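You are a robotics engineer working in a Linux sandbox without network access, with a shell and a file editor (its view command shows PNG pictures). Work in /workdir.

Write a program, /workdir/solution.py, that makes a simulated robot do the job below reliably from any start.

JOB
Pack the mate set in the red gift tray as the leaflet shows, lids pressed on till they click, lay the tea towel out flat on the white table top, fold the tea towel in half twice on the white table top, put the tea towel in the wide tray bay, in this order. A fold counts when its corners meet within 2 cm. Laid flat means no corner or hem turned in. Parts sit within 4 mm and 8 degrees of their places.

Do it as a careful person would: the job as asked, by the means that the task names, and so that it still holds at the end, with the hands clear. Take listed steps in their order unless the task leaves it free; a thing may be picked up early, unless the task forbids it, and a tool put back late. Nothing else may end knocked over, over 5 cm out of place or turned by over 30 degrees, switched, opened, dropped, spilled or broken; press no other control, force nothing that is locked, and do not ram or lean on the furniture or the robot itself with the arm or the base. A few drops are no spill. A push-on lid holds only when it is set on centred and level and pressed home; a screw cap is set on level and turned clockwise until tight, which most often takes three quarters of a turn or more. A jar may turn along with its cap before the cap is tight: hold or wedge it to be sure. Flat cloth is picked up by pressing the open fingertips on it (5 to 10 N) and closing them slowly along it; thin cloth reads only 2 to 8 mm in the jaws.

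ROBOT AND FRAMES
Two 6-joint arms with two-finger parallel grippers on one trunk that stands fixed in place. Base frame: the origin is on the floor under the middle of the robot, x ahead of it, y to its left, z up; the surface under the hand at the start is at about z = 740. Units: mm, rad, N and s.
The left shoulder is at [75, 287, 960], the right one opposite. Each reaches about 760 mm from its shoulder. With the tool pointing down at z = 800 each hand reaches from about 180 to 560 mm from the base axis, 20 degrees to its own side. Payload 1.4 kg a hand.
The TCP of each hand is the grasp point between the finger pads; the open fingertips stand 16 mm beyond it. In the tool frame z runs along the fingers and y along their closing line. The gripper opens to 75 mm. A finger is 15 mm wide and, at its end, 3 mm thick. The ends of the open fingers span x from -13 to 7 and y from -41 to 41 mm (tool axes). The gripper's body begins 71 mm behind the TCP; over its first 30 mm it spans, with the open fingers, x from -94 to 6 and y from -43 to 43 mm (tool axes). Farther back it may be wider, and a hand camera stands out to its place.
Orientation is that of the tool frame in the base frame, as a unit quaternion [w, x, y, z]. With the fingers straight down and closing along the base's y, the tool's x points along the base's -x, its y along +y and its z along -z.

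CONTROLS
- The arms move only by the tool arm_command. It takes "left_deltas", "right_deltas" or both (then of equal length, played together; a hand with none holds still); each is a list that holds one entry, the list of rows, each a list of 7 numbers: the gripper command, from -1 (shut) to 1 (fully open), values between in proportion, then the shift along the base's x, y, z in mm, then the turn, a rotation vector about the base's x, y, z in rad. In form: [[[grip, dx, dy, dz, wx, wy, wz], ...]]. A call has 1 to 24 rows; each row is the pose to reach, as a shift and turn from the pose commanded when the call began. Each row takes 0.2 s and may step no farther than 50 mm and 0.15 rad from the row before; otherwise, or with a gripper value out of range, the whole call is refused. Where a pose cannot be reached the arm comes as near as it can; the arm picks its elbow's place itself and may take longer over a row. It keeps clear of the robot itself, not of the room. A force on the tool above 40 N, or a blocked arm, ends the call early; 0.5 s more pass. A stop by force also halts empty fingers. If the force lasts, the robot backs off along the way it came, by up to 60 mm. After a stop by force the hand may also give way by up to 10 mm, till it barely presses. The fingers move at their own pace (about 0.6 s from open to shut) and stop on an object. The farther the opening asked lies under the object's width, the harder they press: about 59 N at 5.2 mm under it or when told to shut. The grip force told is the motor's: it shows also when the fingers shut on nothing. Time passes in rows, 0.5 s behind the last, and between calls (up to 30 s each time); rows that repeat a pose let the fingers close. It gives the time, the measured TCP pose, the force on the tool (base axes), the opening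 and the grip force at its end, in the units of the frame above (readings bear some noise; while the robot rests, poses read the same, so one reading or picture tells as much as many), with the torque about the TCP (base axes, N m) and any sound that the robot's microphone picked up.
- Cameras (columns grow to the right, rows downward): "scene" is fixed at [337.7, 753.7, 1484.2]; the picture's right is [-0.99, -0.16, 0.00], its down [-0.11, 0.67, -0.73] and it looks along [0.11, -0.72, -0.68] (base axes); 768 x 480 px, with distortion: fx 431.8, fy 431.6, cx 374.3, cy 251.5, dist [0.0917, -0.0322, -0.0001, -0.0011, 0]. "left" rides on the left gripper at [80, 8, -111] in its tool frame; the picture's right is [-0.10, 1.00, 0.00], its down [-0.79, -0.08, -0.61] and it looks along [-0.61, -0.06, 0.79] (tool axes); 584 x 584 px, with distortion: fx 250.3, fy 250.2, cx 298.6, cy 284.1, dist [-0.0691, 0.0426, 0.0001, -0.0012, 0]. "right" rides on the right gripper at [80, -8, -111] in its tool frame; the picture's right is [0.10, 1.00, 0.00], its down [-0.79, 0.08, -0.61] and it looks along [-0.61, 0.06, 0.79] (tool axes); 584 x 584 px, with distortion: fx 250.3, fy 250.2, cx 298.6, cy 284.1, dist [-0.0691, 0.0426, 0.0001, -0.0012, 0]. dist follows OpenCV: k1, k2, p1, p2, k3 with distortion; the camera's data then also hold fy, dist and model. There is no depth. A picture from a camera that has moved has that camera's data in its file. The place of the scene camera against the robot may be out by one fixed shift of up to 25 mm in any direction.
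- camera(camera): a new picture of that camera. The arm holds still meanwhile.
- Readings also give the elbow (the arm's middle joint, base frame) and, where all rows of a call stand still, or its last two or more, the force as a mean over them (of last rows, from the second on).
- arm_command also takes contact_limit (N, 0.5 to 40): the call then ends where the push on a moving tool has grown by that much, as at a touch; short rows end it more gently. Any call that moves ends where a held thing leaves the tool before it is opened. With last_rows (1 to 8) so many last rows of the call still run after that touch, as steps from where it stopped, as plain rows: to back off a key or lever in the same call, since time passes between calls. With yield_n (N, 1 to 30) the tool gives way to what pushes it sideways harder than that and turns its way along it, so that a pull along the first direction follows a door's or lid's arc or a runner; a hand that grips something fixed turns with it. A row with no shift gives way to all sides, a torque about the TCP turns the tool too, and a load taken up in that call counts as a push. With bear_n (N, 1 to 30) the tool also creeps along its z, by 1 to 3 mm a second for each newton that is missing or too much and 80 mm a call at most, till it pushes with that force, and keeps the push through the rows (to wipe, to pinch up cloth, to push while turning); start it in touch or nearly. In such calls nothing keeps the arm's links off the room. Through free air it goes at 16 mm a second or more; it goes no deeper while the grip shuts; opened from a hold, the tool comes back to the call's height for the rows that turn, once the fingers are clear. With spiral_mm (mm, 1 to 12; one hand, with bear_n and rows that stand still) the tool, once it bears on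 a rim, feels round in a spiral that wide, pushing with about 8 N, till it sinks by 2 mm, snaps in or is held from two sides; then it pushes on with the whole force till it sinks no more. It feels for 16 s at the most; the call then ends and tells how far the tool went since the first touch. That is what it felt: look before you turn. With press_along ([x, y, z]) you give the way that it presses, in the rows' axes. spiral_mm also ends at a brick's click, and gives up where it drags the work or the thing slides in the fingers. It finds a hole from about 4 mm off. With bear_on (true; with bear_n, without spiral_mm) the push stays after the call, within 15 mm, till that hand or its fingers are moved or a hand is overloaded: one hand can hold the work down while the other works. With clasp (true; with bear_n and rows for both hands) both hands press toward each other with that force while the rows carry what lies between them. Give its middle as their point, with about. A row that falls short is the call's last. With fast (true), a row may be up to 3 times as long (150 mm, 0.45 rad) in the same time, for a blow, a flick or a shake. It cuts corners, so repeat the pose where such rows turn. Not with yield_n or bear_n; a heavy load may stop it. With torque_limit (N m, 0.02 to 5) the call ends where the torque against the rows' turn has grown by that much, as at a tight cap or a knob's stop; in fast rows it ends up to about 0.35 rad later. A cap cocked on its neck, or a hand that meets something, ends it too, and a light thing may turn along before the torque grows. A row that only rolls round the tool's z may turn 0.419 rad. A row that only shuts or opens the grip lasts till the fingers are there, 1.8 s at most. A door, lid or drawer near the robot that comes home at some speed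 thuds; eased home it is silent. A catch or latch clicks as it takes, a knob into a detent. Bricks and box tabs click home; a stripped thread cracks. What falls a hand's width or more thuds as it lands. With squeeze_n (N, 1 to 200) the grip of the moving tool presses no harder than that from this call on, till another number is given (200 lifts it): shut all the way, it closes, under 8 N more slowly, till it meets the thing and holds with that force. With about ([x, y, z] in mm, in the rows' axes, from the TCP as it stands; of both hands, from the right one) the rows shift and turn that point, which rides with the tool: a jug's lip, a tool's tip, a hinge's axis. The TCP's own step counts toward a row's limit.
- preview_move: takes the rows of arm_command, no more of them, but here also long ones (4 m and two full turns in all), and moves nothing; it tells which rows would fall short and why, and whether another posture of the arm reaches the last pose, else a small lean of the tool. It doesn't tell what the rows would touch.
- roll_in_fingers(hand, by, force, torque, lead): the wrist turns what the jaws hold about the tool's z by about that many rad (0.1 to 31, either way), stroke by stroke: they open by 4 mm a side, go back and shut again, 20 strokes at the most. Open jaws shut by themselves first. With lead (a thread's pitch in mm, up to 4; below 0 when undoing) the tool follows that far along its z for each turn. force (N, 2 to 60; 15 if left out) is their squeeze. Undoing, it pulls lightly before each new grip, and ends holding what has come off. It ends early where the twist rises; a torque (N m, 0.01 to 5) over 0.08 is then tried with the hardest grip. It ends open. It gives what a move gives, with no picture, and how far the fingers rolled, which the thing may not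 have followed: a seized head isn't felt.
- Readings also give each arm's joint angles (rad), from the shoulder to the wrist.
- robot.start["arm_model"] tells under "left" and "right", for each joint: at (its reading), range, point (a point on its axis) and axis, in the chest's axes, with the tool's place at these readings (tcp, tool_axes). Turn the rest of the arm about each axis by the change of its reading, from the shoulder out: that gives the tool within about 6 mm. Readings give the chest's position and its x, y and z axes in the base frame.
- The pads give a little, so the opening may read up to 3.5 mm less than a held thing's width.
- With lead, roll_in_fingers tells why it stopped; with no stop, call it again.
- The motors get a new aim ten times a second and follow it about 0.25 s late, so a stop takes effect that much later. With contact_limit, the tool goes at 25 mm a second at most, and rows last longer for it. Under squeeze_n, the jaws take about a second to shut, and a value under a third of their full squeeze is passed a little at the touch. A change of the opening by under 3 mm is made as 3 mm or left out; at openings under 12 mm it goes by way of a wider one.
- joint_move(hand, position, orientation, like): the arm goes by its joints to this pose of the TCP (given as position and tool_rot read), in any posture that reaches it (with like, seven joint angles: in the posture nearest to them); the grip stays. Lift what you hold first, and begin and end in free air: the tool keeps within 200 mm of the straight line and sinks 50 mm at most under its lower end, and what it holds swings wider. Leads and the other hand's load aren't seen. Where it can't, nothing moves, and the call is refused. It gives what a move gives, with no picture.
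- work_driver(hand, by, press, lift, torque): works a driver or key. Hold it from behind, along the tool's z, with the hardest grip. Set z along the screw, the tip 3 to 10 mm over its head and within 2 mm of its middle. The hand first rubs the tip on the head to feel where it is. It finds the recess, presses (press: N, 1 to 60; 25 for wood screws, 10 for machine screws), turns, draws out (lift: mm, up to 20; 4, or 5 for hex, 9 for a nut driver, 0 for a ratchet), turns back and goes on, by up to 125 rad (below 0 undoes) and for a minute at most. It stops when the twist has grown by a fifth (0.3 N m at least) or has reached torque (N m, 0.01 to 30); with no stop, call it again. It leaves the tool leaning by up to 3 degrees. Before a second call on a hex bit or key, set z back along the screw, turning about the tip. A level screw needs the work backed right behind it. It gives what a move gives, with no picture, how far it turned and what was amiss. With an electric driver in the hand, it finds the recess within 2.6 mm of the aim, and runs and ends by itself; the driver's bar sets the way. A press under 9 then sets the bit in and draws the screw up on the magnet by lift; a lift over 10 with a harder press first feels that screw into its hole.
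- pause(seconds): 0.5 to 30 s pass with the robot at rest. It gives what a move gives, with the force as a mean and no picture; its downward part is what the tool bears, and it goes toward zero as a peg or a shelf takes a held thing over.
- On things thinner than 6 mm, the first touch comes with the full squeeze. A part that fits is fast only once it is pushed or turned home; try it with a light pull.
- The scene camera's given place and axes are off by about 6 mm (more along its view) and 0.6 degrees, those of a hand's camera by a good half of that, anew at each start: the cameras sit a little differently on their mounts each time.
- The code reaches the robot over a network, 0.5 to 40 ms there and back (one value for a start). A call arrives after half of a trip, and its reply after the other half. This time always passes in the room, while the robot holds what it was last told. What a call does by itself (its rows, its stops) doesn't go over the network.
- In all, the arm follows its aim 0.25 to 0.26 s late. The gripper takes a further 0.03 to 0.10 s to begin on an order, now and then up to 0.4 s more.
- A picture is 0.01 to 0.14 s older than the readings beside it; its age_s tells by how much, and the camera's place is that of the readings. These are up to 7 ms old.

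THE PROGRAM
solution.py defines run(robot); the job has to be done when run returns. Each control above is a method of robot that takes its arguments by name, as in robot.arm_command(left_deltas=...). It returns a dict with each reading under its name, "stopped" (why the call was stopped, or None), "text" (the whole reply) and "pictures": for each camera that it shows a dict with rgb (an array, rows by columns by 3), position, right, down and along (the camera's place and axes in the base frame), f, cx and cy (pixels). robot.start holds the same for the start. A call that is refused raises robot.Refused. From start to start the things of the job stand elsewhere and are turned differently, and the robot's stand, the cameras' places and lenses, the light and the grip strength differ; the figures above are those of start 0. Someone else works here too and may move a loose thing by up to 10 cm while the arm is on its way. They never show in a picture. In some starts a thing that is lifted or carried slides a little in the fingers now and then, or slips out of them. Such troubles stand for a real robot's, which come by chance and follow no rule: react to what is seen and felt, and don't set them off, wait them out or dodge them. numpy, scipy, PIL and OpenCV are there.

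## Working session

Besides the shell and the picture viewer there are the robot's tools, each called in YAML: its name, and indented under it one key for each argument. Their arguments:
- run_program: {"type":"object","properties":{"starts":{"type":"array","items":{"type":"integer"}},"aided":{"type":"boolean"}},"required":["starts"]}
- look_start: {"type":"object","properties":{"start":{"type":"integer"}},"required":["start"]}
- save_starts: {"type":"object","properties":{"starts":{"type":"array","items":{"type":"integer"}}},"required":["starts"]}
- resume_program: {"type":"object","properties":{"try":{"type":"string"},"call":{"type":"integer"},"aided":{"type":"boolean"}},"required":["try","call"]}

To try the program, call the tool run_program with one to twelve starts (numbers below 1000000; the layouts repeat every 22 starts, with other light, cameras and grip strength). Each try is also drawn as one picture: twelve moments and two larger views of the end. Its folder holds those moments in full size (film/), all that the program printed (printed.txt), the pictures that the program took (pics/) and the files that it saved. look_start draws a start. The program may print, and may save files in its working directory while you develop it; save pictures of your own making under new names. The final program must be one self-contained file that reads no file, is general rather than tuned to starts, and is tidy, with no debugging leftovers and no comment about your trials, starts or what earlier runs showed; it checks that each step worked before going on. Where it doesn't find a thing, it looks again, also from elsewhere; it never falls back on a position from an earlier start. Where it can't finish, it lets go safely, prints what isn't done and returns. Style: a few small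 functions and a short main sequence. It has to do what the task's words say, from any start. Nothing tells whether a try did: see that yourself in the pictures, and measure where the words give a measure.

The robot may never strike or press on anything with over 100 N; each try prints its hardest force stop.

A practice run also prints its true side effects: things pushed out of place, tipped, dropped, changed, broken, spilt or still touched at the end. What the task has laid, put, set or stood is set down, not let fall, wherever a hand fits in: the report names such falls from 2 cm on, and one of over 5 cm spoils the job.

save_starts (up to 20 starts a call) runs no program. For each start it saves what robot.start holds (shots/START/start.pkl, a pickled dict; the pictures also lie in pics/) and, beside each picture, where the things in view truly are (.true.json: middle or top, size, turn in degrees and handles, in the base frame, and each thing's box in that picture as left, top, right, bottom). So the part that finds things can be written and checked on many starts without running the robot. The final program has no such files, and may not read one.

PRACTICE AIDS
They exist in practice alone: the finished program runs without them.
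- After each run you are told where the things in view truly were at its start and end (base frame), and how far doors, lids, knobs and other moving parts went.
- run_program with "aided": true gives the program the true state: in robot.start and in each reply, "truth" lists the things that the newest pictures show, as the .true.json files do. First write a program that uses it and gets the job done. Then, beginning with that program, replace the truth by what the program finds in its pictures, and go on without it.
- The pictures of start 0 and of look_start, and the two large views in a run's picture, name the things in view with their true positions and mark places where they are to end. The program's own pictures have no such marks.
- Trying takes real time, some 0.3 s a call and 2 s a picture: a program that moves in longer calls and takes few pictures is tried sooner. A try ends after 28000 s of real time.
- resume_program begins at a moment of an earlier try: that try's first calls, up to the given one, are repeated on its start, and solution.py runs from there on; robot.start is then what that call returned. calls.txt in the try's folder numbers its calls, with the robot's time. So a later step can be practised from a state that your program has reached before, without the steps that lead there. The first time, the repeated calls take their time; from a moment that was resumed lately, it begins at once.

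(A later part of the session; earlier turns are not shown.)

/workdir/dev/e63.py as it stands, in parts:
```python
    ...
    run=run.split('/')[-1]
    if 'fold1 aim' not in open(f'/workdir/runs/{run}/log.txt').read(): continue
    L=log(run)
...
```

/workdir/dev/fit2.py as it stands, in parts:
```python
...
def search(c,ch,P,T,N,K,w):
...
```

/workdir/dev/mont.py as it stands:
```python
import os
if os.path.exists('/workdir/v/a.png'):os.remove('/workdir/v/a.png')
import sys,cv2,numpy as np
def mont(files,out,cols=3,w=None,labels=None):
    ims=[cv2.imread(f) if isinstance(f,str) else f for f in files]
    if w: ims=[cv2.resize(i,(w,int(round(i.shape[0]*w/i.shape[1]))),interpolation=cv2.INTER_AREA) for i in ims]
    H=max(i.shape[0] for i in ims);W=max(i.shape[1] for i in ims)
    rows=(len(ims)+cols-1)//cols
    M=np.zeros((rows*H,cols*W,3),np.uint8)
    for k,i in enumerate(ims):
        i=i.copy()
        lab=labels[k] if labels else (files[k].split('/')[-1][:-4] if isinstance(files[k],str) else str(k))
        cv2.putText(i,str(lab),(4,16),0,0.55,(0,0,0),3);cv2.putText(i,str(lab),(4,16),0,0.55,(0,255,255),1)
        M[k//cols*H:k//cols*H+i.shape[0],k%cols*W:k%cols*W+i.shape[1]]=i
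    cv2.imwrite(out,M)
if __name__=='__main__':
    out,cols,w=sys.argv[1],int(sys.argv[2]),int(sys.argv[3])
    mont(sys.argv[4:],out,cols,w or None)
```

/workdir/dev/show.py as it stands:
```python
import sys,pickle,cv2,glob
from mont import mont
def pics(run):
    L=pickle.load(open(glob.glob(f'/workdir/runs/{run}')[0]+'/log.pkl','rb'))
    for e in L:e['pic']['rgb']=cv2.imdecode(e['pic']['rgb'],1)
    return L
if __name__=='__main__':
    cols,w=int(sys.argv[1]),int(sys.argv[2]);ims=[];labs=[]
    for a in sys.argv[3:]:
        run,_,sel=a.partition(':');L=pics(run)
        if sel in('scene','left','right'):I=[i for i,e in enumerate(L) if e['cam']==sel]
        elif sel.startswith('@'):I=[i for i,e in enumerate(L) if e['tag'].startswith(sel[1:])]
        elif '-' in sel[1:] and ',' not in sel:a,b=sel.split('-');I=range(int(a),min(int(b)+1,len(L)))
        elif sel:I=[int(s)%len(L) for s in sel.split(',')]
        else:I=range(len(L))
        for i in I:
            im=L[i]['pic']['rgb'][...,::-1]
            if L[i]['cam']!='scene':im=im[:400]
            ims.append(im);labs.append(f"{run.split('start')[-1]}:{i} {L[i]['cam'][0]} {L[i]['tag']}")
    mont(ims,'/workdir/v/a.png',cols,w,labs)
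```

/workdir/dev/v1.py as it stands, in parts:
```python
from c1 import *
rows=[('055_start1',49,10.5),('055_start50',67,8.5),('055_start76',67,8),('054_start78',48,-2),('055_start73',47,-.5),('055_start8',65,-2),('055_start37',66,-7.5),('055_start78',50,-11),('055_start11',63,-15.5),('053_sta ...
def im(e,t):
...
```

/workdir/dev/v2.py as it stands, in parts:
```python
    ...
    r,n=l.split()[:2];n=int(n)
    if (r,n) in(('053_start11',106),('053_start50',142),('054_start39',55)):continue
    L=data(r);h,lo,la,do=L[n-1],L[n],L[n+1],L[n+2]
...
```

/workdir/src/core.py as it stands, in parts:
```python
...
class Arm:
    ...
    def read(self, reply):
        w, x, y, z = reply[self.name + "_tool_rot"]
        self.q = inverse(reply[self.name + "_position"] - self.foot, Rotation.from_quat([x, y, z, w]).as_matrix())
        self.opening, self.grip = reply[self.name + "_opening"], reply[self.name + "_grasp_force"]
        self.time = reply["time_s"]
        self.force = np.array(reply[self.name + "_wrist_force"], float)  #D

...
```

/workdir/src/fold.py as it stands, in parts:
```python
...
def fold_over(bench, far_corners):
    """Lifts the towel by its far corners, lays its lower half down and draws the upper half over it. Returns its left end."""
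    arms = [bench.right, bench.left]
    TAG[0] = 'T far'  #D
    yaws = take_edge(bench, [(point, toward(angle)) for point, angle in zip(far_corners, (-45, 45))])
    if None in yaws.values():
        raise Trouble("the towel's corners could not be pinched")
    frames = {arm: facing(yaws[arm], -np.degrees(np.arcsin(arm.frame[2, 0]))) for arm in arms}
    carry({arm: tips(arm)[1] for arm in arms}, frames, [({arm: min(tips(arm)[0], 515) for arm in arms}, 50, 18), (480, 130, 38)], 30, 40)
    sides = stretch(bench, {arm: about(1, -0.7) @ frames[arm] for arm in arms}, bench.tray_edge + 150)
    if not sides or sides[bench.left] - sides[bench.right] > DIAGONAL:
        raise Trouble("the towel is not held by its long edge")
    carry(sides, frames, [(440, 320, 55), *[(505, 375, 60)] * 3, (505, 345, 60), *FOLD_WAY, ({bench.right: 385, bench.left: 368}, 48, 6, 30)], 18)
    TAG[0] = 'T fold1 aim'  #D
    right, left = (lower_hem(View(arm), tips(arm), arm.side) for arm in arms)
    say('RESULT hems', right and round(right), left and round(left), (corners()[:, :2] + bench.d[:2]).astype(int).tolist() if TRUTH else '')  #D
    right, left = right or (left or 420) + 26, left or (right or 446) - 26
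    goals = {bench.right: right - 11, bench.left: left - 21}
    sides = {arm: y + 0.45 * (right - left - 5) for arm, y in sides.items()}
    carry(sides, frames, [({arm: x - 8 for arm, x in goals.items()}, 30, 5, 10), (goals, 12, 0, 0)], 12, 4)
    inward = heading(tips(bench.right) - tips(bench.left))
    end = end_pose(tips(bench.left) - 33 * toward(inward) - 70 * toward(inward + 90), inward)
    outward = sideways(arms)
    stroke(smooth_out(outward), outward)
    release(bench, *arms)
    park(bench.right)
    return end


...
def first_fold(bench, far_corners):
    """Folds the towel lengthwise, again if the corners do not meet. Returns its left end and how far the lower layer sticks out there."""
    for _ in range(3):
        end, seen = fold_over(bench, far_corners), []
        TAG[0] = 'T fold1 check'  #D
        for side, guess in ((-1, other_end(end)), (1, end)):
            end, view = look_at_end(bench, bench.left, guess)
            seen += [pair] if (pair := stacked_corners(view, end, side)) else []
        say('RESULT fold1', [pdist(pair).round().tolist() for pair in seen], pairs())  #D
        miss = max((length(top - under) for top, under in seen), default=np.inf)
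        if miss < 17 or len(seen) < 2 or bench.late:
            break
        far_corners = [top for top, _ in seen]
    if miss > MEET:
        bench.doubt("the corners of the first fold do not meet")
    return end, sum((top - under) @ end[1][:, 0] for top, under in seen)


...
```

```bash
cd /workdir; awk '/STATE 2/{p=1} p' runs/057_start96/log.txt | head -60 | cut -c1-200; grep -n -i "stop\|force" runs/057_start96/log.txt | head -20 | cut -c1-220
```

```text
STATE 2 ([-48, -108, -44, -109, -402, -289], [11, 2, 10, 24], 0.33, 775.0) ['near', 'near']
RESULT plan far 1.0 False
  t673.7 r1863 l n12 [330. 500. 990.] e [-2.9  0.1  3.4] [ 0.  -0.3  0.3] F [-2.8 -2.8 -1.5] op 74.8  
  t676.7 r1866 r n12 [305.2 -21.9 861.6] e [-1.7  1.4  2.6] [-0.1 -0.4  0.1] F [-4.4 -3.5 -0.3] op 74.5  
PIC 121 right T end [[212, -54, 752], [239, 362, 743], [478, 337, 751], [347, 219, 765]] 0.33 775.0
  t678.3 r1869 r n5 [291.1 -45.2 882. ] e [ 2.3 -1.  -2.6] [ 0.1  0.4 -0.5] F [2.8 2.6 0.5] op 74.5  
PIC 122 right T end [[212, -54, 752], [239, 362, 743], [478, 337, 751], [347, 219, 765]] 0.33 775.0
  t679.3 r1871 r n2 [291.1 -45.2 882. ] e [-2.5 -0.9 -0.4] [-0.2  0.3  0.3] F [2.1 1.9 0. ] op 74.5  
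PIC 123 right T end [[212, -54, 752], [239, 362, 743], [478, 337, 751], [347, 219, 765]] 0.33 775.0
  t680.2 r1873 r n2 [291.1 -45.2 882. ] e [ 0.  -1.2  2.6] [-0.2  0.2 -0.1] F [-2.7 -2.9 -0.5] op 74.5  
PIC 124 right T end [[212, -54, 752], [239, 362, 743], [478, 337, 751], [347, 219, 765]] 0.33 775.0
  t681.2 r1875 r n2 [291.1 -45.2 882. ] e [-0.   1.6 -1. ] [ 0.1 -0.2  0.1] F [0.8 0.5 0.7] op 74.5  
PIC 125 right T end [[212, -54, 752], [239, 362, 743], [478, 337, 751], [347, 219, 765]] 0.33 775.0
  t684.2 r1880 r n12 [ 330. -500.  990.] e [-3.5 -1.6 -0.7] [-0.3  0.1 -0.1] F [-3.6  3.1 -1.5] op 74.5  
  t685.7 r1882 l n5 [ 280.  330. 1020.] e [ 3.   1.5 -0.9] [0.1 0.1 0. ] F [0.9 1.1 0.6] op 74.8  
PIC 126 left T overview [[212, -54, 752], [239, 362, 743], [478, 337, 751], [347, 219, 765]] 0.33 775.0
  t687.2 r1884 l n4 [ 390.  330. 1020.] e [-2.3  0.  -0.9] [-0.1 -0.4 -0.1] F [-3.4  0.6 -1.8] op 74.8  
PIC 127 left T overview [[212, -54, 752], [239, 362, 743], [478, 337, 751], [347, 219, 765]] 0.33 775.0
  t689.4 r1888 l n8 [ 370.   40. 1020.] e [ 1.8  0.1 -0.7] [ 0.2  0.5 -0.4] F [-4.3  2.7 -3.1] op 74.8  
PIC 128 left T overview [[212, -54, 752], [239, 362, 743], [478, 337, 751], [347, 219, 765]] 0.33 775.0
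  t690.8 r1890 l n4 [ 270.   20. 1020.] e [ 2.5 -0.4 -0.8] [-0.3 -0.2  0.4] F [ 3.3 -2.8  2.2] op 74.8  
PIC 129 left T overview [[212, -54, 752], [239, 362, 743], [478, 337, 751], [347, 219, 765]] 0.33 775.0
corners [(array([343., 238.]), 'E'), (array([312., 144.]), 'E')]
STATE 3 ([-48, -108, -44, -109, -402, -289], [11, 2, 10, 24], 0.33, 775.0) ['near', 'near', 'far']
RESULT plan near 0.5 False
  t693.9 r1894 l n12 [330. 500. 990.] e [-2.7 -0.3 -0.1] [ 0.1 -0.1  0.1] F [-3.5 -2.  -1.7] op 74.8  
  t697.0 r1898 r n13 [322.2 -19.3 871.7] e [ 3.7 -0.1 -0.3] [ 0.  -0.2  0.3] F [-5.2 -3.7 -0.2] op 74.5  
PIC 130 right T end [[212, -54, 752], [239, 362, 743], [478, 337, 751], [347, 219, 765]] 0.33 775.0
  t698.4 r1901 r n4 [262.2 -42.5 882. ] e [ 0.3  0.4 -2. ] [-0.2  0.5  0.3] F [2.4 1.9 0.5] op 74.5  
PIC 131 right T end [[212, -54, 752], [239, 362, 743], [478, 337, 751], [347, 219, 765]] 0.33 775.0
  t699.4 r1903 r n2 [262.2 -42.5 882. ] e [-1.  -0.5  0.2] [ 0.2 -0.  -0.2] F [1.5 1.  0.3] op 74.5  
PIC 132 right T end [[212, -54, 752], [239, 362, 743], [478, 337, 751], [347, 219, 765]] 0.33 775.0
  t700.4 r1905 r n2 [262.2 -42.5 882. ] e [-1.  -1.5  1.8] [-0.3  0.1  0.3] F [-1.2 -2.6  0.1] op 74.5  
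PIC 133 right T end [[212, -54, 752], [239, 362, 743], [478, 337, 751], [347, 219, 765]] 0.33 775.0
  t701.4 r1908 r n2 [262.2 -42.5 882. ] e [ 1.7  2.  -0.3] [ 0.4 -0.4 -0.3] F [-1.1 -0.2  1. ] op 74.5  
PIC 134 right T end [[212, -54, 752], [239, 362, 743], [478, 337, 751], [347, 219, 765]] 0.33 775.0
  t704.4 r1912 r n12 [ 330. -500.  990.] e [-4.9 -0.4  0.3] [-0.1  0.5 -0.1] F [-2.5  2.1 -0.8] op 74.5  
  t705.9 r1913 l n5 [ 280.  330. 1020.] e [-0.2  0.2  2.2] [-0.1 -0.  -0.1] F [ 1.   1.1 -0.5] op 74.8  
PIC 135 left T overview [[212, -54, 752], [239, 362, 743], [478, 337, 751], [347, 219, 765]] 0.33 775.0
  t707.4 r1917 l n4 [ 390.  330. 1020.] e [-1.2  1.8 -1.5] [ 0.3 -0.  -0.3] F [-3.9  1.1 -2.7] op 74.8  
PIC 136 left T overview [[212, -54, 752], [239, 362, 743], [478, 337, 751], [347, 219, 765]] 0.33 775.0
  t709.6 r1920 l n8 [ 370.   40. 1020.] e [0.6 0.4 4.1] [0.1 0.1 0.3] F [-3.7  2.9 -2.1] op 74.8  
PIC 137 left T overview [[212, -54, 752], [239, 362, 743], [478, 337, 751], [347, 219, 765]] 0.33 775.0
  t711.0 r1922 l n4 [ 270.   20. 1020.] e [ 0.6 -0.1 -0.7] [-0.4 -0.3  0. ] F [ 2.4 -2.8  1.1] op 74.8  
PIC 138 left T overview [[212, -54, 752], [239, 362, 743], [478, 337, 751], [347, 219, 765]] 0.33 775.0
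corners [(array([343., 238.]), 'E'), (array([311., 144.]), 'E')]
STATE 4 ([-48, -108, -44, -109, -402, -289], [11, 2, 10, 24], 0.33, 775.0) ['near', 'near', 'far', 'near']
RESULT plan far 0.5 False
  t714.1 r1926 l n12 [330. 500. 990.] e [-1.5 -2.5 -1.8] [ 0.2 -0.1 -0.2] F [-2.3 -1.9 -1.7] op 74.8  
  t717.2 r1929 r n13 [305.7 -22.7 861.6] e [1.  1.3 0.7] [-0.1 -0.5  0.1] F [-4.8 -3.9 -0.5] op 74.5  
PIC 139 right T end [[212, -54, 752], [239, 362, 743], [478, 337, 751], [347, 219, 765]] 0.33 775.0
  t718.8 r1933 r n5 [291.6 -46.  882. ] e [ 1.3 -0.6 -1.4] [0.1 0.6 0. ] F [2.8 1.9 1.1] op 74.5  
PIC 140 right T end [[212, -54, 752], [239, 362, 743], [478, 337, 751], [347, 219, 765]] 0.33 775.0
  t719.8 r1935 r n2 [291.6 -46.  882. ] e [-0.2 -0.3 -0.2] [-0.   0.   0.2] F [ 2.5  2.  -0.3] op 74.5  
PIC 141 right T end [[212, -54, 752], [239, 362, 743], [478, 337, 751], [347, 219, 765]] 0.33 775.0
  t720.8 r1937 r n2 [291.6 -46.  882. ] e [-1.2 -0.2 -0.3] [-0.4  0.  -0.3] F [-0.6 -2.4  0.8] op 74.5  
PIC 142 right T end [[212, -54, 752], [239, 362, 743], [478, 337, 751], [347, 219, 765]] 0.33 775.0
  t721.8 r1938 r n2 [291.6 -46.  882. ] e [ 1.6 -1.   0.5] [-0.  -0.2  0.4] F [-2.  -0.2 -0.7] op 74.5  
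PIC 143 right T end [[212, -54, 752], [239, 362, 743], [478, 337, 751], [347, 219, 765]] 0.33 775.0
  t724.7 r1943 r n12 [ 330. -500.  990.] e [-3.1 -0.9  1.5] [-0.4  0.4 -0.2] F [-2.9  2.4 -2.5] op 74.5  
442:  t374.4 r859 r n4 [405.  -26.6 976.7] e [15.9 76.8  2.3] [18.2 -6.5  5. ] F [ 0.2  3.8 -0.9] op 1.9  stopped in row 2 (left hand): the arm was blocked; the commanded pose is now the measured one
443:  t374.4 r859 l n4 [400. 305. 976.] e [ 10.  -57.7  -3.3] [-11.4  -1.9  -1.5] F [ 0.4 -3.4  0. ] op 2.4  stopped in row 2 (left hand): the arm was blocked; the commanded pose is now the measured one
444:    >> ['right hand out of reach, approached as far as the arm can: row 1 (row 1: joint 4 at its end (1 is at the shoul', 'stopped in row 2 (left hand): the arm was blocked; the commanded pose is now the measured one
458:  t379.1 r875 r n4 [405.  -26.6 976.7] e [11.8 96.8  4.5] [20.  -6.8  6.4] F [-4.  -1.  -2.2] op 1.9  stopped in row 1 (left hand): the arm was blocked; the commanded pose is now the measured one
459:  t379.1 r875 l n4 [400. 345. 976.] e [  9.  -77.2  -0.2] [-14.9  -1.6  -2.2] F [ 2.  -3.5  1.9] op 2.4  stopped in row 1 (left hand): the arm was blocked; the commanded pose is now the measured one
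460:    >> ['right hand out of reach, approached as far as the arm can: row 1 (row 1: joint 4 at its end (1 is at the shoul', 'stopped in row 1 (left hand): the arm was blocked; the commanded pose is now the measured one
467:  t382.7 r887 r n5 [405.  -26.6 976.7] e [ 11.8 110.6  11. ] [22.8 -7.8  7.9] F [-1.9  0.2 -1.5] op 1.9  stopped in row 2 (right hand): the force on the tool passed its limit at 40 N (the readings are from after the 
468:  t382.7 r887 l n5 [400. 365. 976.] e [  6.3 -80.5   0.8] [-17.9  -0.9  -4. ] F [ 0.1 -3.8  0.8] op 2.4  stopped in row 2 (right hand): the force on the tool passed its limit at 40 N (the readings are from after the 
469:    >> ['right hand out of reach, approached as far as the arm can: row 1 (row 1: joint 4 at its end (1 is at the shoul', 'stopped in row 2 (right hand): the force on the tool passed its limit at 40 N (the readings a
473:  t386.0 r897 r n5 [405.  -26.6 976.7] e [  6.8 120.1   7.3] [23.  -6.3  8.4] F [-0.4  3.6 -0.5] op 1.9  stopped in row 4 (left hand): the arm was blocked; the commanded pose is now the measured one
474:  t386.0 r897 l n5 [400. 385. 976.] e [  4.2 -89.9  -2.4] [-20.3  -0.2  -4.4] F [ 0.9 -3.2  0.6] op 2.4  stopped in row 4 (left hand): the arm was blocked; the commanded pose is now the measured one
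475:    >> ['right hand out of reach, approached as far as the arm can: row 3 (row 3: joint 4 at its end (1 is at the shoul', 'stopped in row 4 (left hand): the arm was blocked; the commanded pose is now the measured one
479:  t389.1 r907 r n5 [405.  -26.6 976.7] e [  9.5 126.6   7.6] [24.8 -7.   8.8] F [-0.5  4.2  0.1] op 1.9  stopped in row 4 (right hand): the force on the tool passed its limit at 40 N (the readings are from after the 
480:  t389.1 r907 l n5 [400. 405. 976.] e [   4.  -102.    -1.6] [-22.7   0.3  -4.8] F [ 1.5 -3.9  0.9] op 2.4  stopped in row 4 (right hand): the force on the tool passed its limit at 40 N (the readings are from after t
481:    >> ['right hand out of reach, approached as far as the arm can: row 3 (row 3: joint 4 at its end (1 is at the shoul', 'stopped in row 4 (right hand): the force on the tool passed its limit at 40 N (the readings a
485:  t392.0 r916 r n5 [405.  -26.6 976.7] e [  8.5 133.6   9.4] [25.9 -7.7  9.5] F [ 0.3  2.8 -0.3] op 1.9  stopped in row 4 (left hand): the force on the tool passed its limit at 40 N (the readings are from after the s
486:  t392.0 r916 l n5 [400. 425. 976.] e [   3.  -113.1   -0.1] [-24.7   1.   -5.2] F [ 2.  -2.5  1.2] op 2.4  stopped in row 4 (left hand): the force on the tool passed its limit at 40 N (the readings are from after th
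487:    >> ['right hand out of reach, approached as far as the arm can: row 3 (row 3: joint 4 at its end (1 is at the shoul', 'stopped in row 4 (left hand): the force on the tool passed its limit at 40 N (the readings ar
491:  t395.0 r927 r n6 [405.  -26.6 976.7] e [  7.9 138.2  16. ] [26.9 -7.7  9.9] F [ 0.   2.1 -0.7] op 1.9  stopped in row 4 (left hand): the force on the tool passed its limit at 40 N (the readings are from after the s
492:  t395.0 r927 l n6 [400. 445. 976.] e [   6.1 -124.7    4.6] [-25.7  -0.   -6.3] F [ 3.9 -3.5  1.8] op 2.4  stopped in row 4 (left hand): the force on the tool passed its limit at 40 N (the readings are from after th
```

```bash
cd /workdir; python3 - <<'E'
import glob,re
for f in sorted(glob.glob('runs/05[3-7]_start*/log.txt')):
    L=open(f).read().split('\n')
    for i,l in enumerate(L):
        if l.startswith("SET ('lid'"):
            j=max(k for k in range(i) if L[k].startswith('short'))
            e=re.search(r' e (\[.*?\]) .* F (\[.*?\])',L[j-1]) or re.search(r' e (\[.*?\]) .* F (\[.*?\])',L[j-2])
            m=[x for x in L[j-4:j] if x.startswith('miss')]
            felt=[x for x in L[j:i] if 'felt' in x]
            print(f.split('/')[1][:3],f.split('/')[1][9:],l[13:16],'miss',m and m[0][5:].split(' tray')[0],'| e',e and e.group(1),'F',e and e.group(2),felt and felt[0][7:],'|',l.split('TRUE')[1].split('tray')[0])
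E
grep -c "not home" runs/05[3-7]_start*/log.txt | grep -v ":0"; cat src/main.py; sed -n 150,253p src/core.py
```

```text
053 16 gre miss [2.  0.2 5.4] TRUE [ 2. -1. -9.] tilt 3 | e [-1.8 -1.8 -1.9] F [-0.9  0.4  6.1] [] |  [ 1. -1. -1.] tilt 0 
053 16 pin miss [-0.7  1.7 -3.3] TRUE [  1.   2. -20.] tilt 2 | e [ 1.3 -0.2 -5.7] F [ 0.8 -0.4  5.3] [] |  [0. 0. 0.] tilt 0 
053 16 ora miss [-0.4 -1.4  0.1] TRUE [  1.  -3. -17.] tilt 2 | e [ 1.6 -1.   3.2] F [-1.6 -0.1  9.8] [] |  [-39.  50.  66.] tilt 149 
053 50 gre miss [ 0.4  1.6 -2.4] TRUE [  1.   1. -20.] tilt 2 | e [ 0.5  2.2 -4.5] F [-0.4  0.8  6.4] [] |  [ 0. -1. -1.] tilt 0 
053 50 pin miss [-0.5 -0.4 -1.2] TRUE [  1.   1. -19.] tilt 3 | e [ 1.6  1.5 -4.7] F [ 1.6 -1.   9.2] [] |  [ 0.  0. -1.] tilt 0 
053 50 ora miss [ 1.   0.4 -0.4] TRUE [  1.   0. -16.] tilt 2 | e [ 0.5 -0.4 -1.7] F [-0.4  0.4  6.1] [] |  [ 0. -1. -1.] tilt 0 
053 66 gre miss [-1.1 -1.5 -0.1] TRUE [  2.  -3. -16.] tilt 0 | e [-1.6  0.2  3.8] F [-1.2  1.6 11.3] [] |  [-1.  0. -1.] tilt 0 
053 66 pin miss [ 1.1 -0.3 -2.2] TRUE [  2.   0. -18.] tilt 2 | e [-0.8  0.9 -3.1] F [-3.4  2.   6.6] [] |  [ 0.  0. -1.] tilt 0 
053 66 ora miss [ 1.1  0.9 -0.2] TRUE [  2.   0. -16.] tilt 0 | e [-1.4  0.1  1.8] F [ 0.  -0.6  7.1] [] |  [-1.  1. -1.] tilt 0 
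053 76 gre miss [-1.1 -1.1 -1.8] TRUE [  0.   0. -20.] tilt 0 | e [-1.2  1.5  0.5] F [ 1.  -1.3 10.2] [] |  [ 0. -1. -1.] tilt 0 
053 76 pin miss [-0.1  0.1 -0. ] TRUE [  1.   1. -16.] tilt 2 | e [-0.4  0.9 -3.7] F [0.8 0.5 8.5] [] |  [ 1. -1. -1.] tilt 0 
053 76 ora miss [-0.3 -0.2  0.4] TRUE [  0.   0. -15.] tilt 1 | e [-1.6 -1.2 -2.5] F [1.1 0.2 9.1] [] |  [ 0.  0. -1.] tilt 0 
053 8 gre miss [ 1.3 -0.8  2.7] TRUE [  2.  -1. -16.] tilt 2 | e [ 1.4  1.1 -5.7] F [-1.4  0.5  6.5] [] |  [ 1.  0. -1.] tilt 0 
053 8 pin miss [-0.2 -0.4 -1.3] TRUE [  1.   1. -18.] tilt 3 | e [-1.  -0.8 -4. ] F [ 0.1 -0.2  8.7] [] |  [ 0.  1. -1.] tilt 0 
053 8 ora miss [-0.1 -0.5 -0.7] TRUE [  0.  -1. -17.] tilt 2 | e [ 0.8 -0.5 -3. ] F [-0.5 -1.   5.3] [] |  [-1.  0. -1.] tilt 0 
057 88 gre miss [-1.6  1.1 -1.4] TRUE [ -1.   0. -16.] tilt 1 | e [-0.4 -0.1 -2.4] F [ 0.7 -0.2  7.9] [] |  [-1.  0. -1.] tilt 0 
057 88 pin miss [ 0.1 -1.1  0.5] TRUE [  1.  -1. -15.] tilt 2 | e [ 0.2  2.7 -3.8] F [-1.2 -0.8  8.5] [] |  [ 1.  0. -1.] tilt 0 
057 88 ora miss [-1.   1.1 -3.6] TRUE [  0.   1. -20.] tilt 1 | e [-1.3 -0.2 -3. ] F [ 1.7 -0.3  8.8] [] |  [ 1.  0. -1.] tilt 0 
057 89 gre miss [ 0.7 -1.5 -2.3] TRUE [  2.  -1. -20.] tilt 3 | e [ 1.3  0.5 -5. ] F [ 0.1 -0.1  6. ] [] |  [ 0.  1. -1.] tilt 0 
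057 89 pin miss [ 1.3 -0.2  4.5] TRUE [  2.   1. -12.] tilt 4 | e [ 0.6  0.7 -3.5] F [-1.5  1.8  6.2] [] |  [ 1.  1. -1.] tilt 0 
057 89 ora miss [ 1.   1.3 -1.3] TRUE [  0.   2. -17.] tilt 2 | e [ 0.1 -0.5 -1.8] F [-1.4  0.3  5.9] [] |  [-1.  0. -1.] tilt 0 
057 90 gre miss [-1.   0.8 -0.4] TRUE [ -1.   1. -18.] tilt 2 | e [-0.5  0.2 -5.3] F [-1.8  0.7  6.6] [] |  [ 1.  0. -1.] tilt 0 
057 90 pin miss [ 0.5 -1.3  2.6] TRUE [  1.   0. -14.] tilt 3 | e [-1.1  0.   0.7] F [ 1.4 -0.9  9.8] felt [-1.1 -0.5 -4.2] |  [0. 0. 0.] tilt 0 
057 90 ora miss [-1.3  0.7 -4.1] TRUE [ -2.   1. -19.] tilt 1 | e [-0.6 -1.2 -2.1] F [-0.7  0.4  8.3] [] |  [-1.  1. -1.] tilt 0 
057 91 gre miss [-1.9 -0.2  1.1] TRUE [ -1.   1. -18.] tilt 3 | e [-2.8  3.2 -0.7] F [-0.1 -0.6  9.7] [] |  [ 55. -19.  57.] tilt 103 
057 92 gre miss [-1.1 -0.2 -0.3] TRUE [ -1.  -1. -15.] tilt 1 | e [ 0.3  0.5 -1.9] F [-0.6  0.   9.3] [] |  [ 0.  0. -1.] tilt 0 
057 92 pin miss [ 1.4 -1.3  1.2] TRUE [  2.   0. -11.] tilt 1 | e [0.7 2.  0.5] F [ 0.  -1.   8.8] felt [0.  0.7 0.9] |  [ 0.  0. -1.] tilt 0 
057 92 ora miss [ 0.2 -0.7 -0.5] TRUE [ -1.   0. -16.] tilt 2 | e [ 1.4 -0.1 -2. ] F [ 0.8 -0.8  7.5] [] |  [-1.  0. -1.] tilt 0 
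057 93 gre miss [1.2 0.6 3.4] TRUE [-1.  1. -8.] tilt 2 | e [-1.5 -0.7  5.9] F [ 2.6 -1.1 10.6] felt [ 0.4 -1.1  1.6] |  [0. 0. 0.] tilt 0 
057 93 pin miss [-0.4 -0.3 -2.3] TRUE [  0.   1. -19.] tilt 2 | e [ 1.4 -1.4 -3.7] F [-1.   1.3  7.6] [] |  [ 0.  1. -1.] tilt 0 
057 93 ora miss [-0.1 -1.5  0.4] TRUE [  0.  -2. -15.] tilt 2 | e [ 0.6 -0.5 -2.5] F [-0.2 -0.5  7.4] [] |  [ 0. -1. -1.] tilt 0 
057 94 gre miss [ 0.5 -1.7 -0.7] TRUE [  2.  -2. -18.] tilt 3 | e [ 0.4  0.5 -4.2] F [ 0.8 -0.3  5.4] [] |  [ 1.  0. -1.] tilt 0 
057 94 pin miss [ 0.5 -1.7  3.5] TRUE [  2.   0. -14.] tilt 3 | e [ 1.7  0.1 -4.2] F [-0.5  1.6  5.9] [] |  [ 0.  1. -1.] tilt 0 
057 94 ora miss [ 0.2 -0.6  0.8] TRUE [ -2.   0. -15.] tilt 3 | e [0.3 0.3 2.4] F [-0.1 -0.3  9. ] felt [-0.3  0.1 -0.9] |  [ 0. -1. -1.] tilt 0 
057 95 gre miss [0.4 1.2 2.3] TRUE [  0.   1. -12.] tilt 1 | e [ 0.3 -0.3 -0.8] F [-0.2 -0.3  6.7] [] |  [ 0.  1. -1.] tilt 0 
057 95 pin miss [ 0.2  1.9 -0.7] TRUE [  1.   4. -17.] tilt 3 | e [ 1.4  1.4 -2.8] F [ 0.6 -1.2  6.9] [] |  [ 0.  0. -1.] tilt 0 
057 95 ora miss [ 0.6  1.  -1.7] TRUE [  0.   1. -17.] tilt 1 | e [ 1.8  0.2 -1.6] F [ 0.  -0.4  5.3] [] |  [-1.  0. -1.] tilt 0 
057 96 gre miss [ 0.2  1.1 -0.4] TRUE [  1.   2. -20.] tilt 2 | e [ 1.8  0.8 -7.3] F [ 2.5 -2.3  7. ] [] |  [1. 0. 0.] tilt 0 
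057 96 pin miss [ 0.4  0.6 -0.5] TRUE [  1.   2. -17.] tilt 3 | e [ 0.9  1.1 -4.2] F [ 0.5 -1.2  6.5] [] |  [ 0.  1. -1.] tilt 0 
057 96 ora miss [-0.4 -0.8 -1. ] TRUE [ -1.  -1. -17.] tilt 2 | e [ 0.9 -0.2 -2.6] F [1.2 0.2 5.2] [] |  [-1.  0. -1.] tilt 0 
057 97 gre miss [1.1 0.1 1.9] TRUE [  1.   2. -14.] tilt 1 | e [-0.5  3.3 -3. ] F [ 0.8 -1.2  7.7] [] |  [ 0.  0. -1.] tilt 0 
057 97 pin miss [-0.2  1.2 -0.2] TRUE [  1.   0. -16.] tilt 1 | e [-0.5  0.7  2.7] F [-1.9  1.3  9.5] felt [-1.2  0.4 -2.7] |  [0. 0. 0.] tilt 0 
057 97 ora miss [-0.9 -0.4 -3. ] TRUE [ -1.  -1. -19.] tilt 1 | e [ 0.   1.  -2.4] F [2.2 0.1 7.2] [] |  [ 0.  0. -1.] tilt 0 
057 98 gre miss [ 0.7 -0.4 -1. ] TRUE [  3.   0. -18.] tilt 3 | e [ 2.9  0.  -4.7] F [ 0.4 -0.2  5.6] [] |  [ 0.  0. -1.] tilt 0 
057 98 pin miss [ 1.1  1.6 -1.5] TRUE [  2.   3. -19.] tilt 3 | e [0.2 0.3 0.2] F [ 0.  -0.9  9.8] felt [-0.1 -0.2  0.4] |  [-1.  1. -1.] tilt 0 
057 98 ora miss [ 0.9  0.1 -2.3] TRUE [  1.   0. -19.] tilt 2 | e [ 1.5 -0.1 -3.2] F [0.9 0.1 7.7] [] |  [-1.  0. -1.] tilt 0 
057 99 gre miss [ 0.8 -0.5 -0.1] TRUE [ -1.   0. -13.] tilt 1 | e [-0.9  1.6  0.1] F [-1.5  0.   7.7] felt [-1.6  1.4  0.5] |  [-1.  0. -1.] tilt 0 
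057 99 pin miss [-0.2 -1.8 -0.7] TRUE [  0.  -1. -16.] tilt 1 | e [ 0.   1.4 -2.1] F [ 0.2 -1.   9.1] [] |  [ 0.  0. -1.] tilt 0 
057 99 ora miss [ 0.5 -0.1 -0.4] TRUE [  3.  -2. -17.] tilt 1 | e [-2.4  0.4  2. ] F [-1.2  1.6 11.1] felt [-0.  -0.9  1.9] |  [ 0.  0. -1.] tilt 0 


# ---------------------------------------------------------------- the job

def set_up(robot):
    """Learns the errors of both arms from the tray, and does it again if the tray was moved meanwhile."""
    left, right = Arm(robot, "left"), Arm(robot, "right")
    for _ in range(3):
        tray = calibrate(right)
        park(right, 600)
        calibrate(left, tray)
        park(left)
        seen = find_tray(look_from(right, tray[0] + [-70, 0, 250], 0, 0), tray[0])
        if seen and length((seen[0] - tray[0])[:2]) < 15:
            return Bench(left, right, tray)
    raise Trouble("the tray is not found")


def run(robot):
    try:
        bench = set_up(robot)
    except Trouble as trouble:
        print(f"Nothing is done: {trouble}.")
        return
    begin(bench)  #D
    for step in (pack_set, pack_towel):
        try:
            step(bench)
        except (Trouble, robot.Refused) as trouble:
            say('RESULT NOT DONE', trouble)  #D
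            print(f"Not done: {trouble}.")
    park(bench.left)
    park(bench.right)
        self.white = np.full(3, 190.0)
        self.lag = self.lead = self.strain = np.zeros(6)
        self.clicks = 0
        self.read(robot.start)
        self.gap = self.opening
        self.mount = joined(undone(self.pose()), camera_pose(robot.start["pictures"][name]))

    def read(self, reply):
        w, x, y, z = reply[self.name + "_tool_rot"]
        self.q = inverse(reply[self.name + "_position"] - self.foot, Rotation.from_quat([x, y, z, w]).as_matrix())
        self.opening, self.grip = reply[self.name + "_opening"], reply[self.name + "_grasp_force"]
        self.time = reply["time_s"]
        self.force = np.array(reply[self.name + "_wrist_force"], float)  #D

    def pose(self, q=None, errors=None):
        errors = self.errors if errors is None else errors
        point, frame = forward((self.q if q is None else q) + errors[:6])
        return point + self.foot + errors[6:9], frame

    def eye(self, q=None, errors=None):
        """The true pose of the hand's camera."""
        errors = self.errors if errors is None else errors
        return joined(self.pose(q, errors), (self.mount[0] + self.lens_shift, self.mount[1] @ turn(errors[9:])))

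    @property
    def point(self):
        return self.pose()[0]

    @property
    def frame(self):
        return self.pose()[1]

    def joints(self, point, frame):
        return inverse(point - self.foot - self.errors[6:9], frame) - self.errors[:6]

    def reaches(self, point, frame, margin=0.0):
        q = self.joints(point, frame)
        return bool(np.all(q > JOINT_LOW + margin) and np.all(q < JOINT_HIGH - margin))

    def bearing(self, point):
        return heading(np.asarray(point)[:2] - self.foot[:2])

    def leaned(self, point, frame):
        """The frame, swung outward, sideways or round just far enough for the arm to reach the point."""
        axes = np.radians([toward(self.bearing(point) - 90), toward(self.bearing(point))])
        for least, (*lean, spin) in product((0, -15), LEANS):
            swung = turn(lean @ axes) @ about(2, np.radians(spin)) @ frame
            if self.reaches(point, swung) and off_base((point, swung)) > least:
                return swung
        raise Trouble(f"the {self.name} hand cannot reach {np.round(point)}")

    def commands(self, poses, pushes):
        """Joint angles to command for these true poses and downward pushes, each joint led by its friction."""
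        q, lag, result = self.q + self.strain, self.lag - self.strain, []
        for pose, push in zip(poses, pushes):
            goal = self.joints(*pose)
            self.strain = -push * give(goal) if push else np.zeros(6)
            lag = np.clip(lag + 8 * (goal + self.strain - q), -friction(goal), friction(goal))
            q = goal + self.strain
            result.append(q + lag)
        self.lead = lag
        return result

    def follow(self, reply, command, touching):
        """Takes in a reply and keeps track of how far the command leads each joint."""
        self.read(reply)
        self.clicks += "snap" in reply["text"]
        self.lag, band = command - self.q, friction(self.q)
        if reply["stopped"] or f"{self.name} hand out of reach" in reply["text"] or not touching:
            self.lag = np.where(np.abs(self.lead) > 0.95 * band, self.lead, np.clip(self.lag, -band, band))
            self.strain = np.zeros(6)


def tip_at(point, frame):
    """The hand's pose with its fingertips at this point."""
    return point - frame @ [7 * np.clip(-12 * frame[2, 0], -1, 1), 0, 16], frame


def tips(arm):
    return 2 * arm.point - tip_at(arm.point, arm.frame)[0]


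def between(start, end, share):
    """The pose that lies this share of the way from one pose to another."""
    return (start[0] + (end[0] - start[0]) * share,
            turn(turn_vector(end[1] @ start[1].T) * share) @ start[1])


def in_rows(paths, step):
    """Cuts paths of equally many poses into rows that are no longer than `step`."""
    here = {arm: arm.pose() for arm in paths}
    rows = {arm: [] for arm in paths}
    for index in range(len(next(iter(paths.values())))):
        count = max(max(length(path[index][0] - here[arm][0]) / step,
                        length(turn_vector(path[index][1] @ here[arm][1].T)) / 0.1) for arm, path in paths.items())
        count = max(1, int(np.ceil(count)))
        for arm, path in paths.items():
            for k in range(1, count + 1):
                point, frame = between(here[arm], path[index], k / count)
                rows[arm].append((point, frame if arm.reaches(point, frame, -0.05) else arm.leaned(point, frame)))
            here[arm] = path[index]
    return rows
```

```bash
cd /workdir; python3 - <<'E'
import glob,re,numpy as np
P=lambda l:[np.array(eval(x)) for x in re.findall(r'\d\d:(\[.*?\])',l)]
rows=[]
for f in sorted(glob.glob('runs/05[0-7]_start*/log.txt')):
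    L=open(f).read().split('\n')
    for i,l in enumerate(L):
        if l.startswith("RESULT laid2"):
            f1=[x for x in L[:i] if x.startswith('RESULT edge')][-1:]
            h=[x for x in L[:i] if x.startswith('RESULT held')][-1]
            f2=[x for x in L[i:i+60] if x.startswith('RESULT fold2') or x.startswith('RESULT trouble')]
            print(f.split('/')[1].replace('start',''),h[12:].replace('depth ','d').replace('yaw ','y'),'| pre',f1 and ' '.join(str(p.tolist()).replace(' ','') for p in P(f1[0])[:2]),'| laid',l[13:].split('max')[0].replace('03:','').replace('12:','').replace('32:',''),'|',[ (x.split('max')[1].split()[0] if 'max' in x else x[15:30]) for x in f2])
E
```

```text
053_1 2.4 35 10 d14 y2 | pre [7,-10,2] [-12,-10,2] | laid [5,6,-2] [-13,-9,1] [-12,-6,5]  | ['16']
053_11 2.5 35 28 d15 y3 | pre [10,-4,8] [-2,-12,2] | laid [11,5,-7] [-2,-13,1] [-4,-32,9]  | ['31']
053_11 2.6 35 28 d18 y5 | pre [36,-11,3] [3,3,15] | laid [36,-10,5] [1,3,-15] [-34,26,-18]  | ['45']
053_16 2.6 35 4 d14 y2 | pre [6,-8,10] [-6,-6,10] | laid [20,12,-9] [-7,-6,11] [-14,-24,26]  | ['28']
053_3 2.6 35 4 d19 y3 | pre [3,1,8] [-2,-4,3] | laid [4,-5,-2] [-2,-4,3] [-6,-10,21]  | ['14']
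053_31 2.4 35 16 d14 y1 | pre [8,-10,7] [-10,-13,2] | laid [7,7,-2] [-10,-13,0] [-17,-10,5]  | ['19']
053_50 2.3 35 16 d15 y-3 | pre [-10,11,-9] [-8,3,-1] | laid [1,-10,21] [-7,2,-1] [-16,28,12]  | ['45', 'the folded towe']
053_66 2.6 35 4 d17 y4 | pre [11,-5,8] [-6,-6,8] | laid [12,6,-5] [-6,-6,8] [-14,-21,31]  | ['30']
053_73 2.6 35 25 d17 y6 | pre [-2,2,3] [-5,-2,5] | laid [2,-6,-2] [-5,-2,5] [-4,-6,11]  | ['13']
053_76 2.3 35 4 d17 y0 | pre [3,-3,13] [-4,-8,3] | laid [2,-2,-6] [-4,-8,3] [-5,-18,24]  | ['21']
053_8 2.6 35 4 d15 y1 | pre [4,-7,1] [5,6,3] | laid [4,-4,-3] [5,6,3] [-3,1,15]  | ['9']
054_39 2.5 35 4 d20 y2 | pre [-5,-14,-18] [-10,45,1] | laid [-14,15,-2] [-9,45,2] [16,27,36]  | ['50']
054_76 2.3 35 4 d17 y1 | pre [5,0,13] [2,-1,4] | laid [-11,2,-23] [2,-2,4] [-1,9,26]  | ['28']
054_78 2.3 35 4 d13 y0 | pre [3,-6,7] [0,-1,3] | laid [7,3,-6] [0,-1,4] [-1,-4,22]  | ['9']
054_8 2.6 35 4 d20 y6 | pre [-15,6,-4] [4,13,3] | laid [-1,-7,13] [6,13,3] [6,25,28]  | ['21']
055_1 2.2 35 10 d16 y4 | pre [2,4,-1] [14,6,2] | laid [6,-2,-2] [13,5,3] [9,14,11]  | ['21']
055_11 2.5 35 28 d19 y7 | pre [-8,4,-2] [13,10,2] | laid [-3,-8,0] [14,9,0] [13,-7,5]  | ['26']
055_16 2.9 35 4 d18 y1 | pre [-5,-5,3] [-11,-4,1] | laid [60,-62,13] [-10,-4,1] [-61,56,21]  | ['the folded towe']
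055_31 2.7 35 16 d20 y5 | pre [-3,-1,2] [-2,2,3] | laid [70,-55,15] [-1,2,3] [-77,70,14]  | ['the folded towe']
055_37 2.5 35 4 d17 y-1 | pre [16,-6,2] [-6,28,2] | laid [21,5,-5] [-5,26,0] [-10,-2,11]  | ['27']
055_39 2.5 35 4 d16 y3 | pre [-9,4,5] [6,7,2] | laid [2,-7,4] [5,6,3] [5,5,20]  | ['13']
055_50 2.3 35 13 d13 y0 | pre [13,-10,5] [3,-7,3] | laid [12,5,0] [3,-7,4] [-7,4,12]  | ['15']
055_73 2.3 35 28 d18 y4 | pre [-1,1,3] [7,3,3] | laid [-3,-7,-4] [7,4,1] [6,5,5]  | ['9']
055_76 2.3 35 4 d16 y1 | pre [2,4,6] [5,4,6] | laid [6,-1,-3] [5,4,5] [1,11,17]  | ['18']
055_78 2.3 35 4 d13 y-1 | pre [-3,-3,4] [6,1,4] | laid [8,-2,2] [5,1,5] [1,3,44]  | ['21']
055_8 2.6 35 4 d16 y2 | pre [1,-10,0] [3,-8,5] | laid [6,2,-3] [2,-9,4] [-6,-10,18]  | ['10']
057_88 2.3 35 4 d18 y3 | pre [-10,10,-3] [-7,29,1] | laid [-4,-13,3] [-7,29,1] [13,9,24]  | ['39']
057_89 2.3 35 10 d16 y3 | pre [2,2,2] [-8,21,2] | laid [3,-4,-1] [-8,21,1] [11,16,13]  | ['25']
057_90 2.2 35 13 d17 y6 | pre [0,7,0] [-7,8,7] | laid [1,-9,1] [-7,8,5] [3,16,7]  | ['17']
057_91 2.3 35 4 d13 y8 | pre [-2,4,1] [4,8,3] | laid [1,-8,-1] [4,6,4] [2,4,14]  | ['10']
057_92 2.5 35 25 d15 y4 | pre [-3,-1,10] [-1,-6,4] | laid [89,-62,8] [-1,-5,4] [-88,50,5]  | ['the folded towe']
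057_93 2.5 35 10 d14 y5 | pre [1,-1,3] [3,1,3] | laid [2,-1,-2] [3,1,3] [1,-1,15]  | ['8']
057_94 2.0 35 13 d13 y1 | pre [-1,4,-1] [11,12,3] | laid [74,-64,8] [12,12,3] [-56,78,7]  | ['the folded towe']
057_95 2.3 35 28 d12 y3 | pre [-1,-3,8] [-1,-4,4] | laid [-6,2,-1] [-1,-3,3] [0,3,5]  | ['10']
057_98 2.4 35 4 d12 y5 | pre [14,0,5] [2,-1,4] | laid [15,0,-1] [3,-2,4] [-10,-1,27]  | ['14']
057_99 2.3 35 28 d20 y6 | pre [-17,16,8] [11,14,3] | laid [-1,-11,-1] [11,13,0] [10,7,8]  | ['18']
```

```bash
cd /workdir/dev; python3 - <<'E'
from show import *
import re,numpy as np
ims=[];labs=[]
for run in ['054_start39','055_start37','057_start88','057_start89','057_start99','057_start94','055_start11','054_start8','057_start93','057_start95','057_start92','057_start98','055_start73','055_start31']:
    L=pics(run)
    t=open(f'/workdir/runs/{run}/log.txt').read().split('\n')
    f=[l for l in t if l.startswith('RESULT fold1')][0]
    st=[l for l in t[:t.index(f)] if l.startswith('STATE')][-1]
    print(run,st[:70],f[13:])
    I=[i for i,e in enumerate(L) if 'fold1 aim' in e['tag']][:2]
    for i in I:
        ims.append(L[i]['pic']['rgb'][170:300,225:385,::-1]);labs.append(run[:3]+run[9:]+L[i]['cam'][0]+' '+re.findall(r'\d\d:(\[.*?\])',f)[L[i]['cam']=='right'])
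    j=[i for i,e in enumerate(L) if 'fold1 check' in e['tag']][0]
    ims.append(L[j]['pic']['rgb'][110:240,250:410,::-1]);labs.append('')
mont(ims,'/workdir/v/a.png',6,320,labs)
E
```

```text
054_start39 STATE 3 ([-12, 7, -3, -14, -25, 2], [0, 0, 1, 0], 0.98, 753.0) ['near' [[5.0], [0.0]] 03:[-9,-6,-21] 12:[-8,46,1] 32:[26,443,23] max 444
055_start37 STATE 4 ([9, 7, -11, -4, -21, -15], [0, 8, 0, 0], 1.0, 750.0) ['near', [[4.0]] 03:[11,-7,-5] 12:[-8,27,2] 32:[-35,463,9] max 464
057_start88 STATE 2 ([7, 7, 5, 4, 8, 4], [2, 1, 0, 0], 0.99, 747.0) ['near', 'far' [[15.0], [9.0]] 03:[-10,9,7] 12:[-6,30,1] 32:[-10,476,0] max 485
057_start89 STATE 6 ([-25, -9, 0, -10, -10, 10], [0, 0, 3, 4], 0.99, 755.0) ['near [[6.0], [0.0]] 03:[1,0,1] 12:[-8,21,2] 32:[-25,476,0] max 477
057_start99 STATE 2 ([5, -2, -5, 5, 9, 4], [3, 2, 1, 1], 0.99, 752.0) ['near', 'fa [[14.0]] 03:[-16,12,4] 12:[12,12,3] 32:[-9,475,0] max 488
057_start94 STATE 4 ([7, 6, -9, 2, 0, 4], [0, 2, 0, 1], 0.99, 752.0) ['near', 'far [[13.0], [0.0]] 03:[0,3,0] 12:[12,12,3] 32:[-13,472,-1] max 475
055_start11 STATE 3 ([10, 8, 7, -2, 6, 3], [0, 0, 0, 0], 0.99, 757.0) ['near', 'ne [[8.0], [7.0]] 03:[-8,8,1] 12:[14,9,2] 32:[5,476,0] max 484
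054_start8 STATE 2 ([7, 6, -5, 3, -5, -5], [0, 3, 3, 1], 1.0, 756.0) ['near', 'fa [[14.0], [8.0]] 03:[-14,7,1] 12:[6,12,2] 32:[16,462,4] max 469
057_start93 STATE 4 ([6, 9, 4, 6, 4, 2], [0, 0, 0, 0], 0.99, 747.0) ['near', 'far' [[1.0], [4.0]] 03:[2,-3,1] 12:[4,0,3] 32:[-14,476,0] max 476
057_start95 STATE 1 ([9, 2, -10, 2, 3, 3], [0, 0, 0, 1], 0.98, 752.0) ['near'] [[0.0], [4.0]] 03:[-1,-4,3] 12:[-2,-4,4] 32:[-26,477,0] max 482
057_start92 STATE 1 ([7, -7, -15, -3, 8, 7], [0, 5, 2, 2], 0.96, 753.0) ['near'] [[0.0], [4.0]] 03:[-1,-6,2] 12:[-1,-6,4] 32:[-3,476,0] max 482
057_start98 STATE 1 ([3, 6, -3, 1, -8, -5], [0, 2, 1, 3], 0.97, 754.0) ['near'] [[0.0], [0.0]] 03:[-6,-4,2] 12:[1,-3,4] 32:[-29,462,0] max 466
055_start73 STATE 2 ([9, 7, 1, 4, 10, 9], [0, 1, 0, 0], 1.0, 748.0) ['near', 'far' [[5.0], [0.0]] 03:[-1,0,4] 12:[8,3,3] 32:[-16,477,0] max 477
055_start31 STATE 4 ([-20, -6, 2, -2, -2, 10], [7, 0, 6, 0], 0.99, 754.0) ['near', [[5.0], [5.0]] 03:[-4,0,0] 12:[-2,2,2] 32:[-34,474,8] max 476
```

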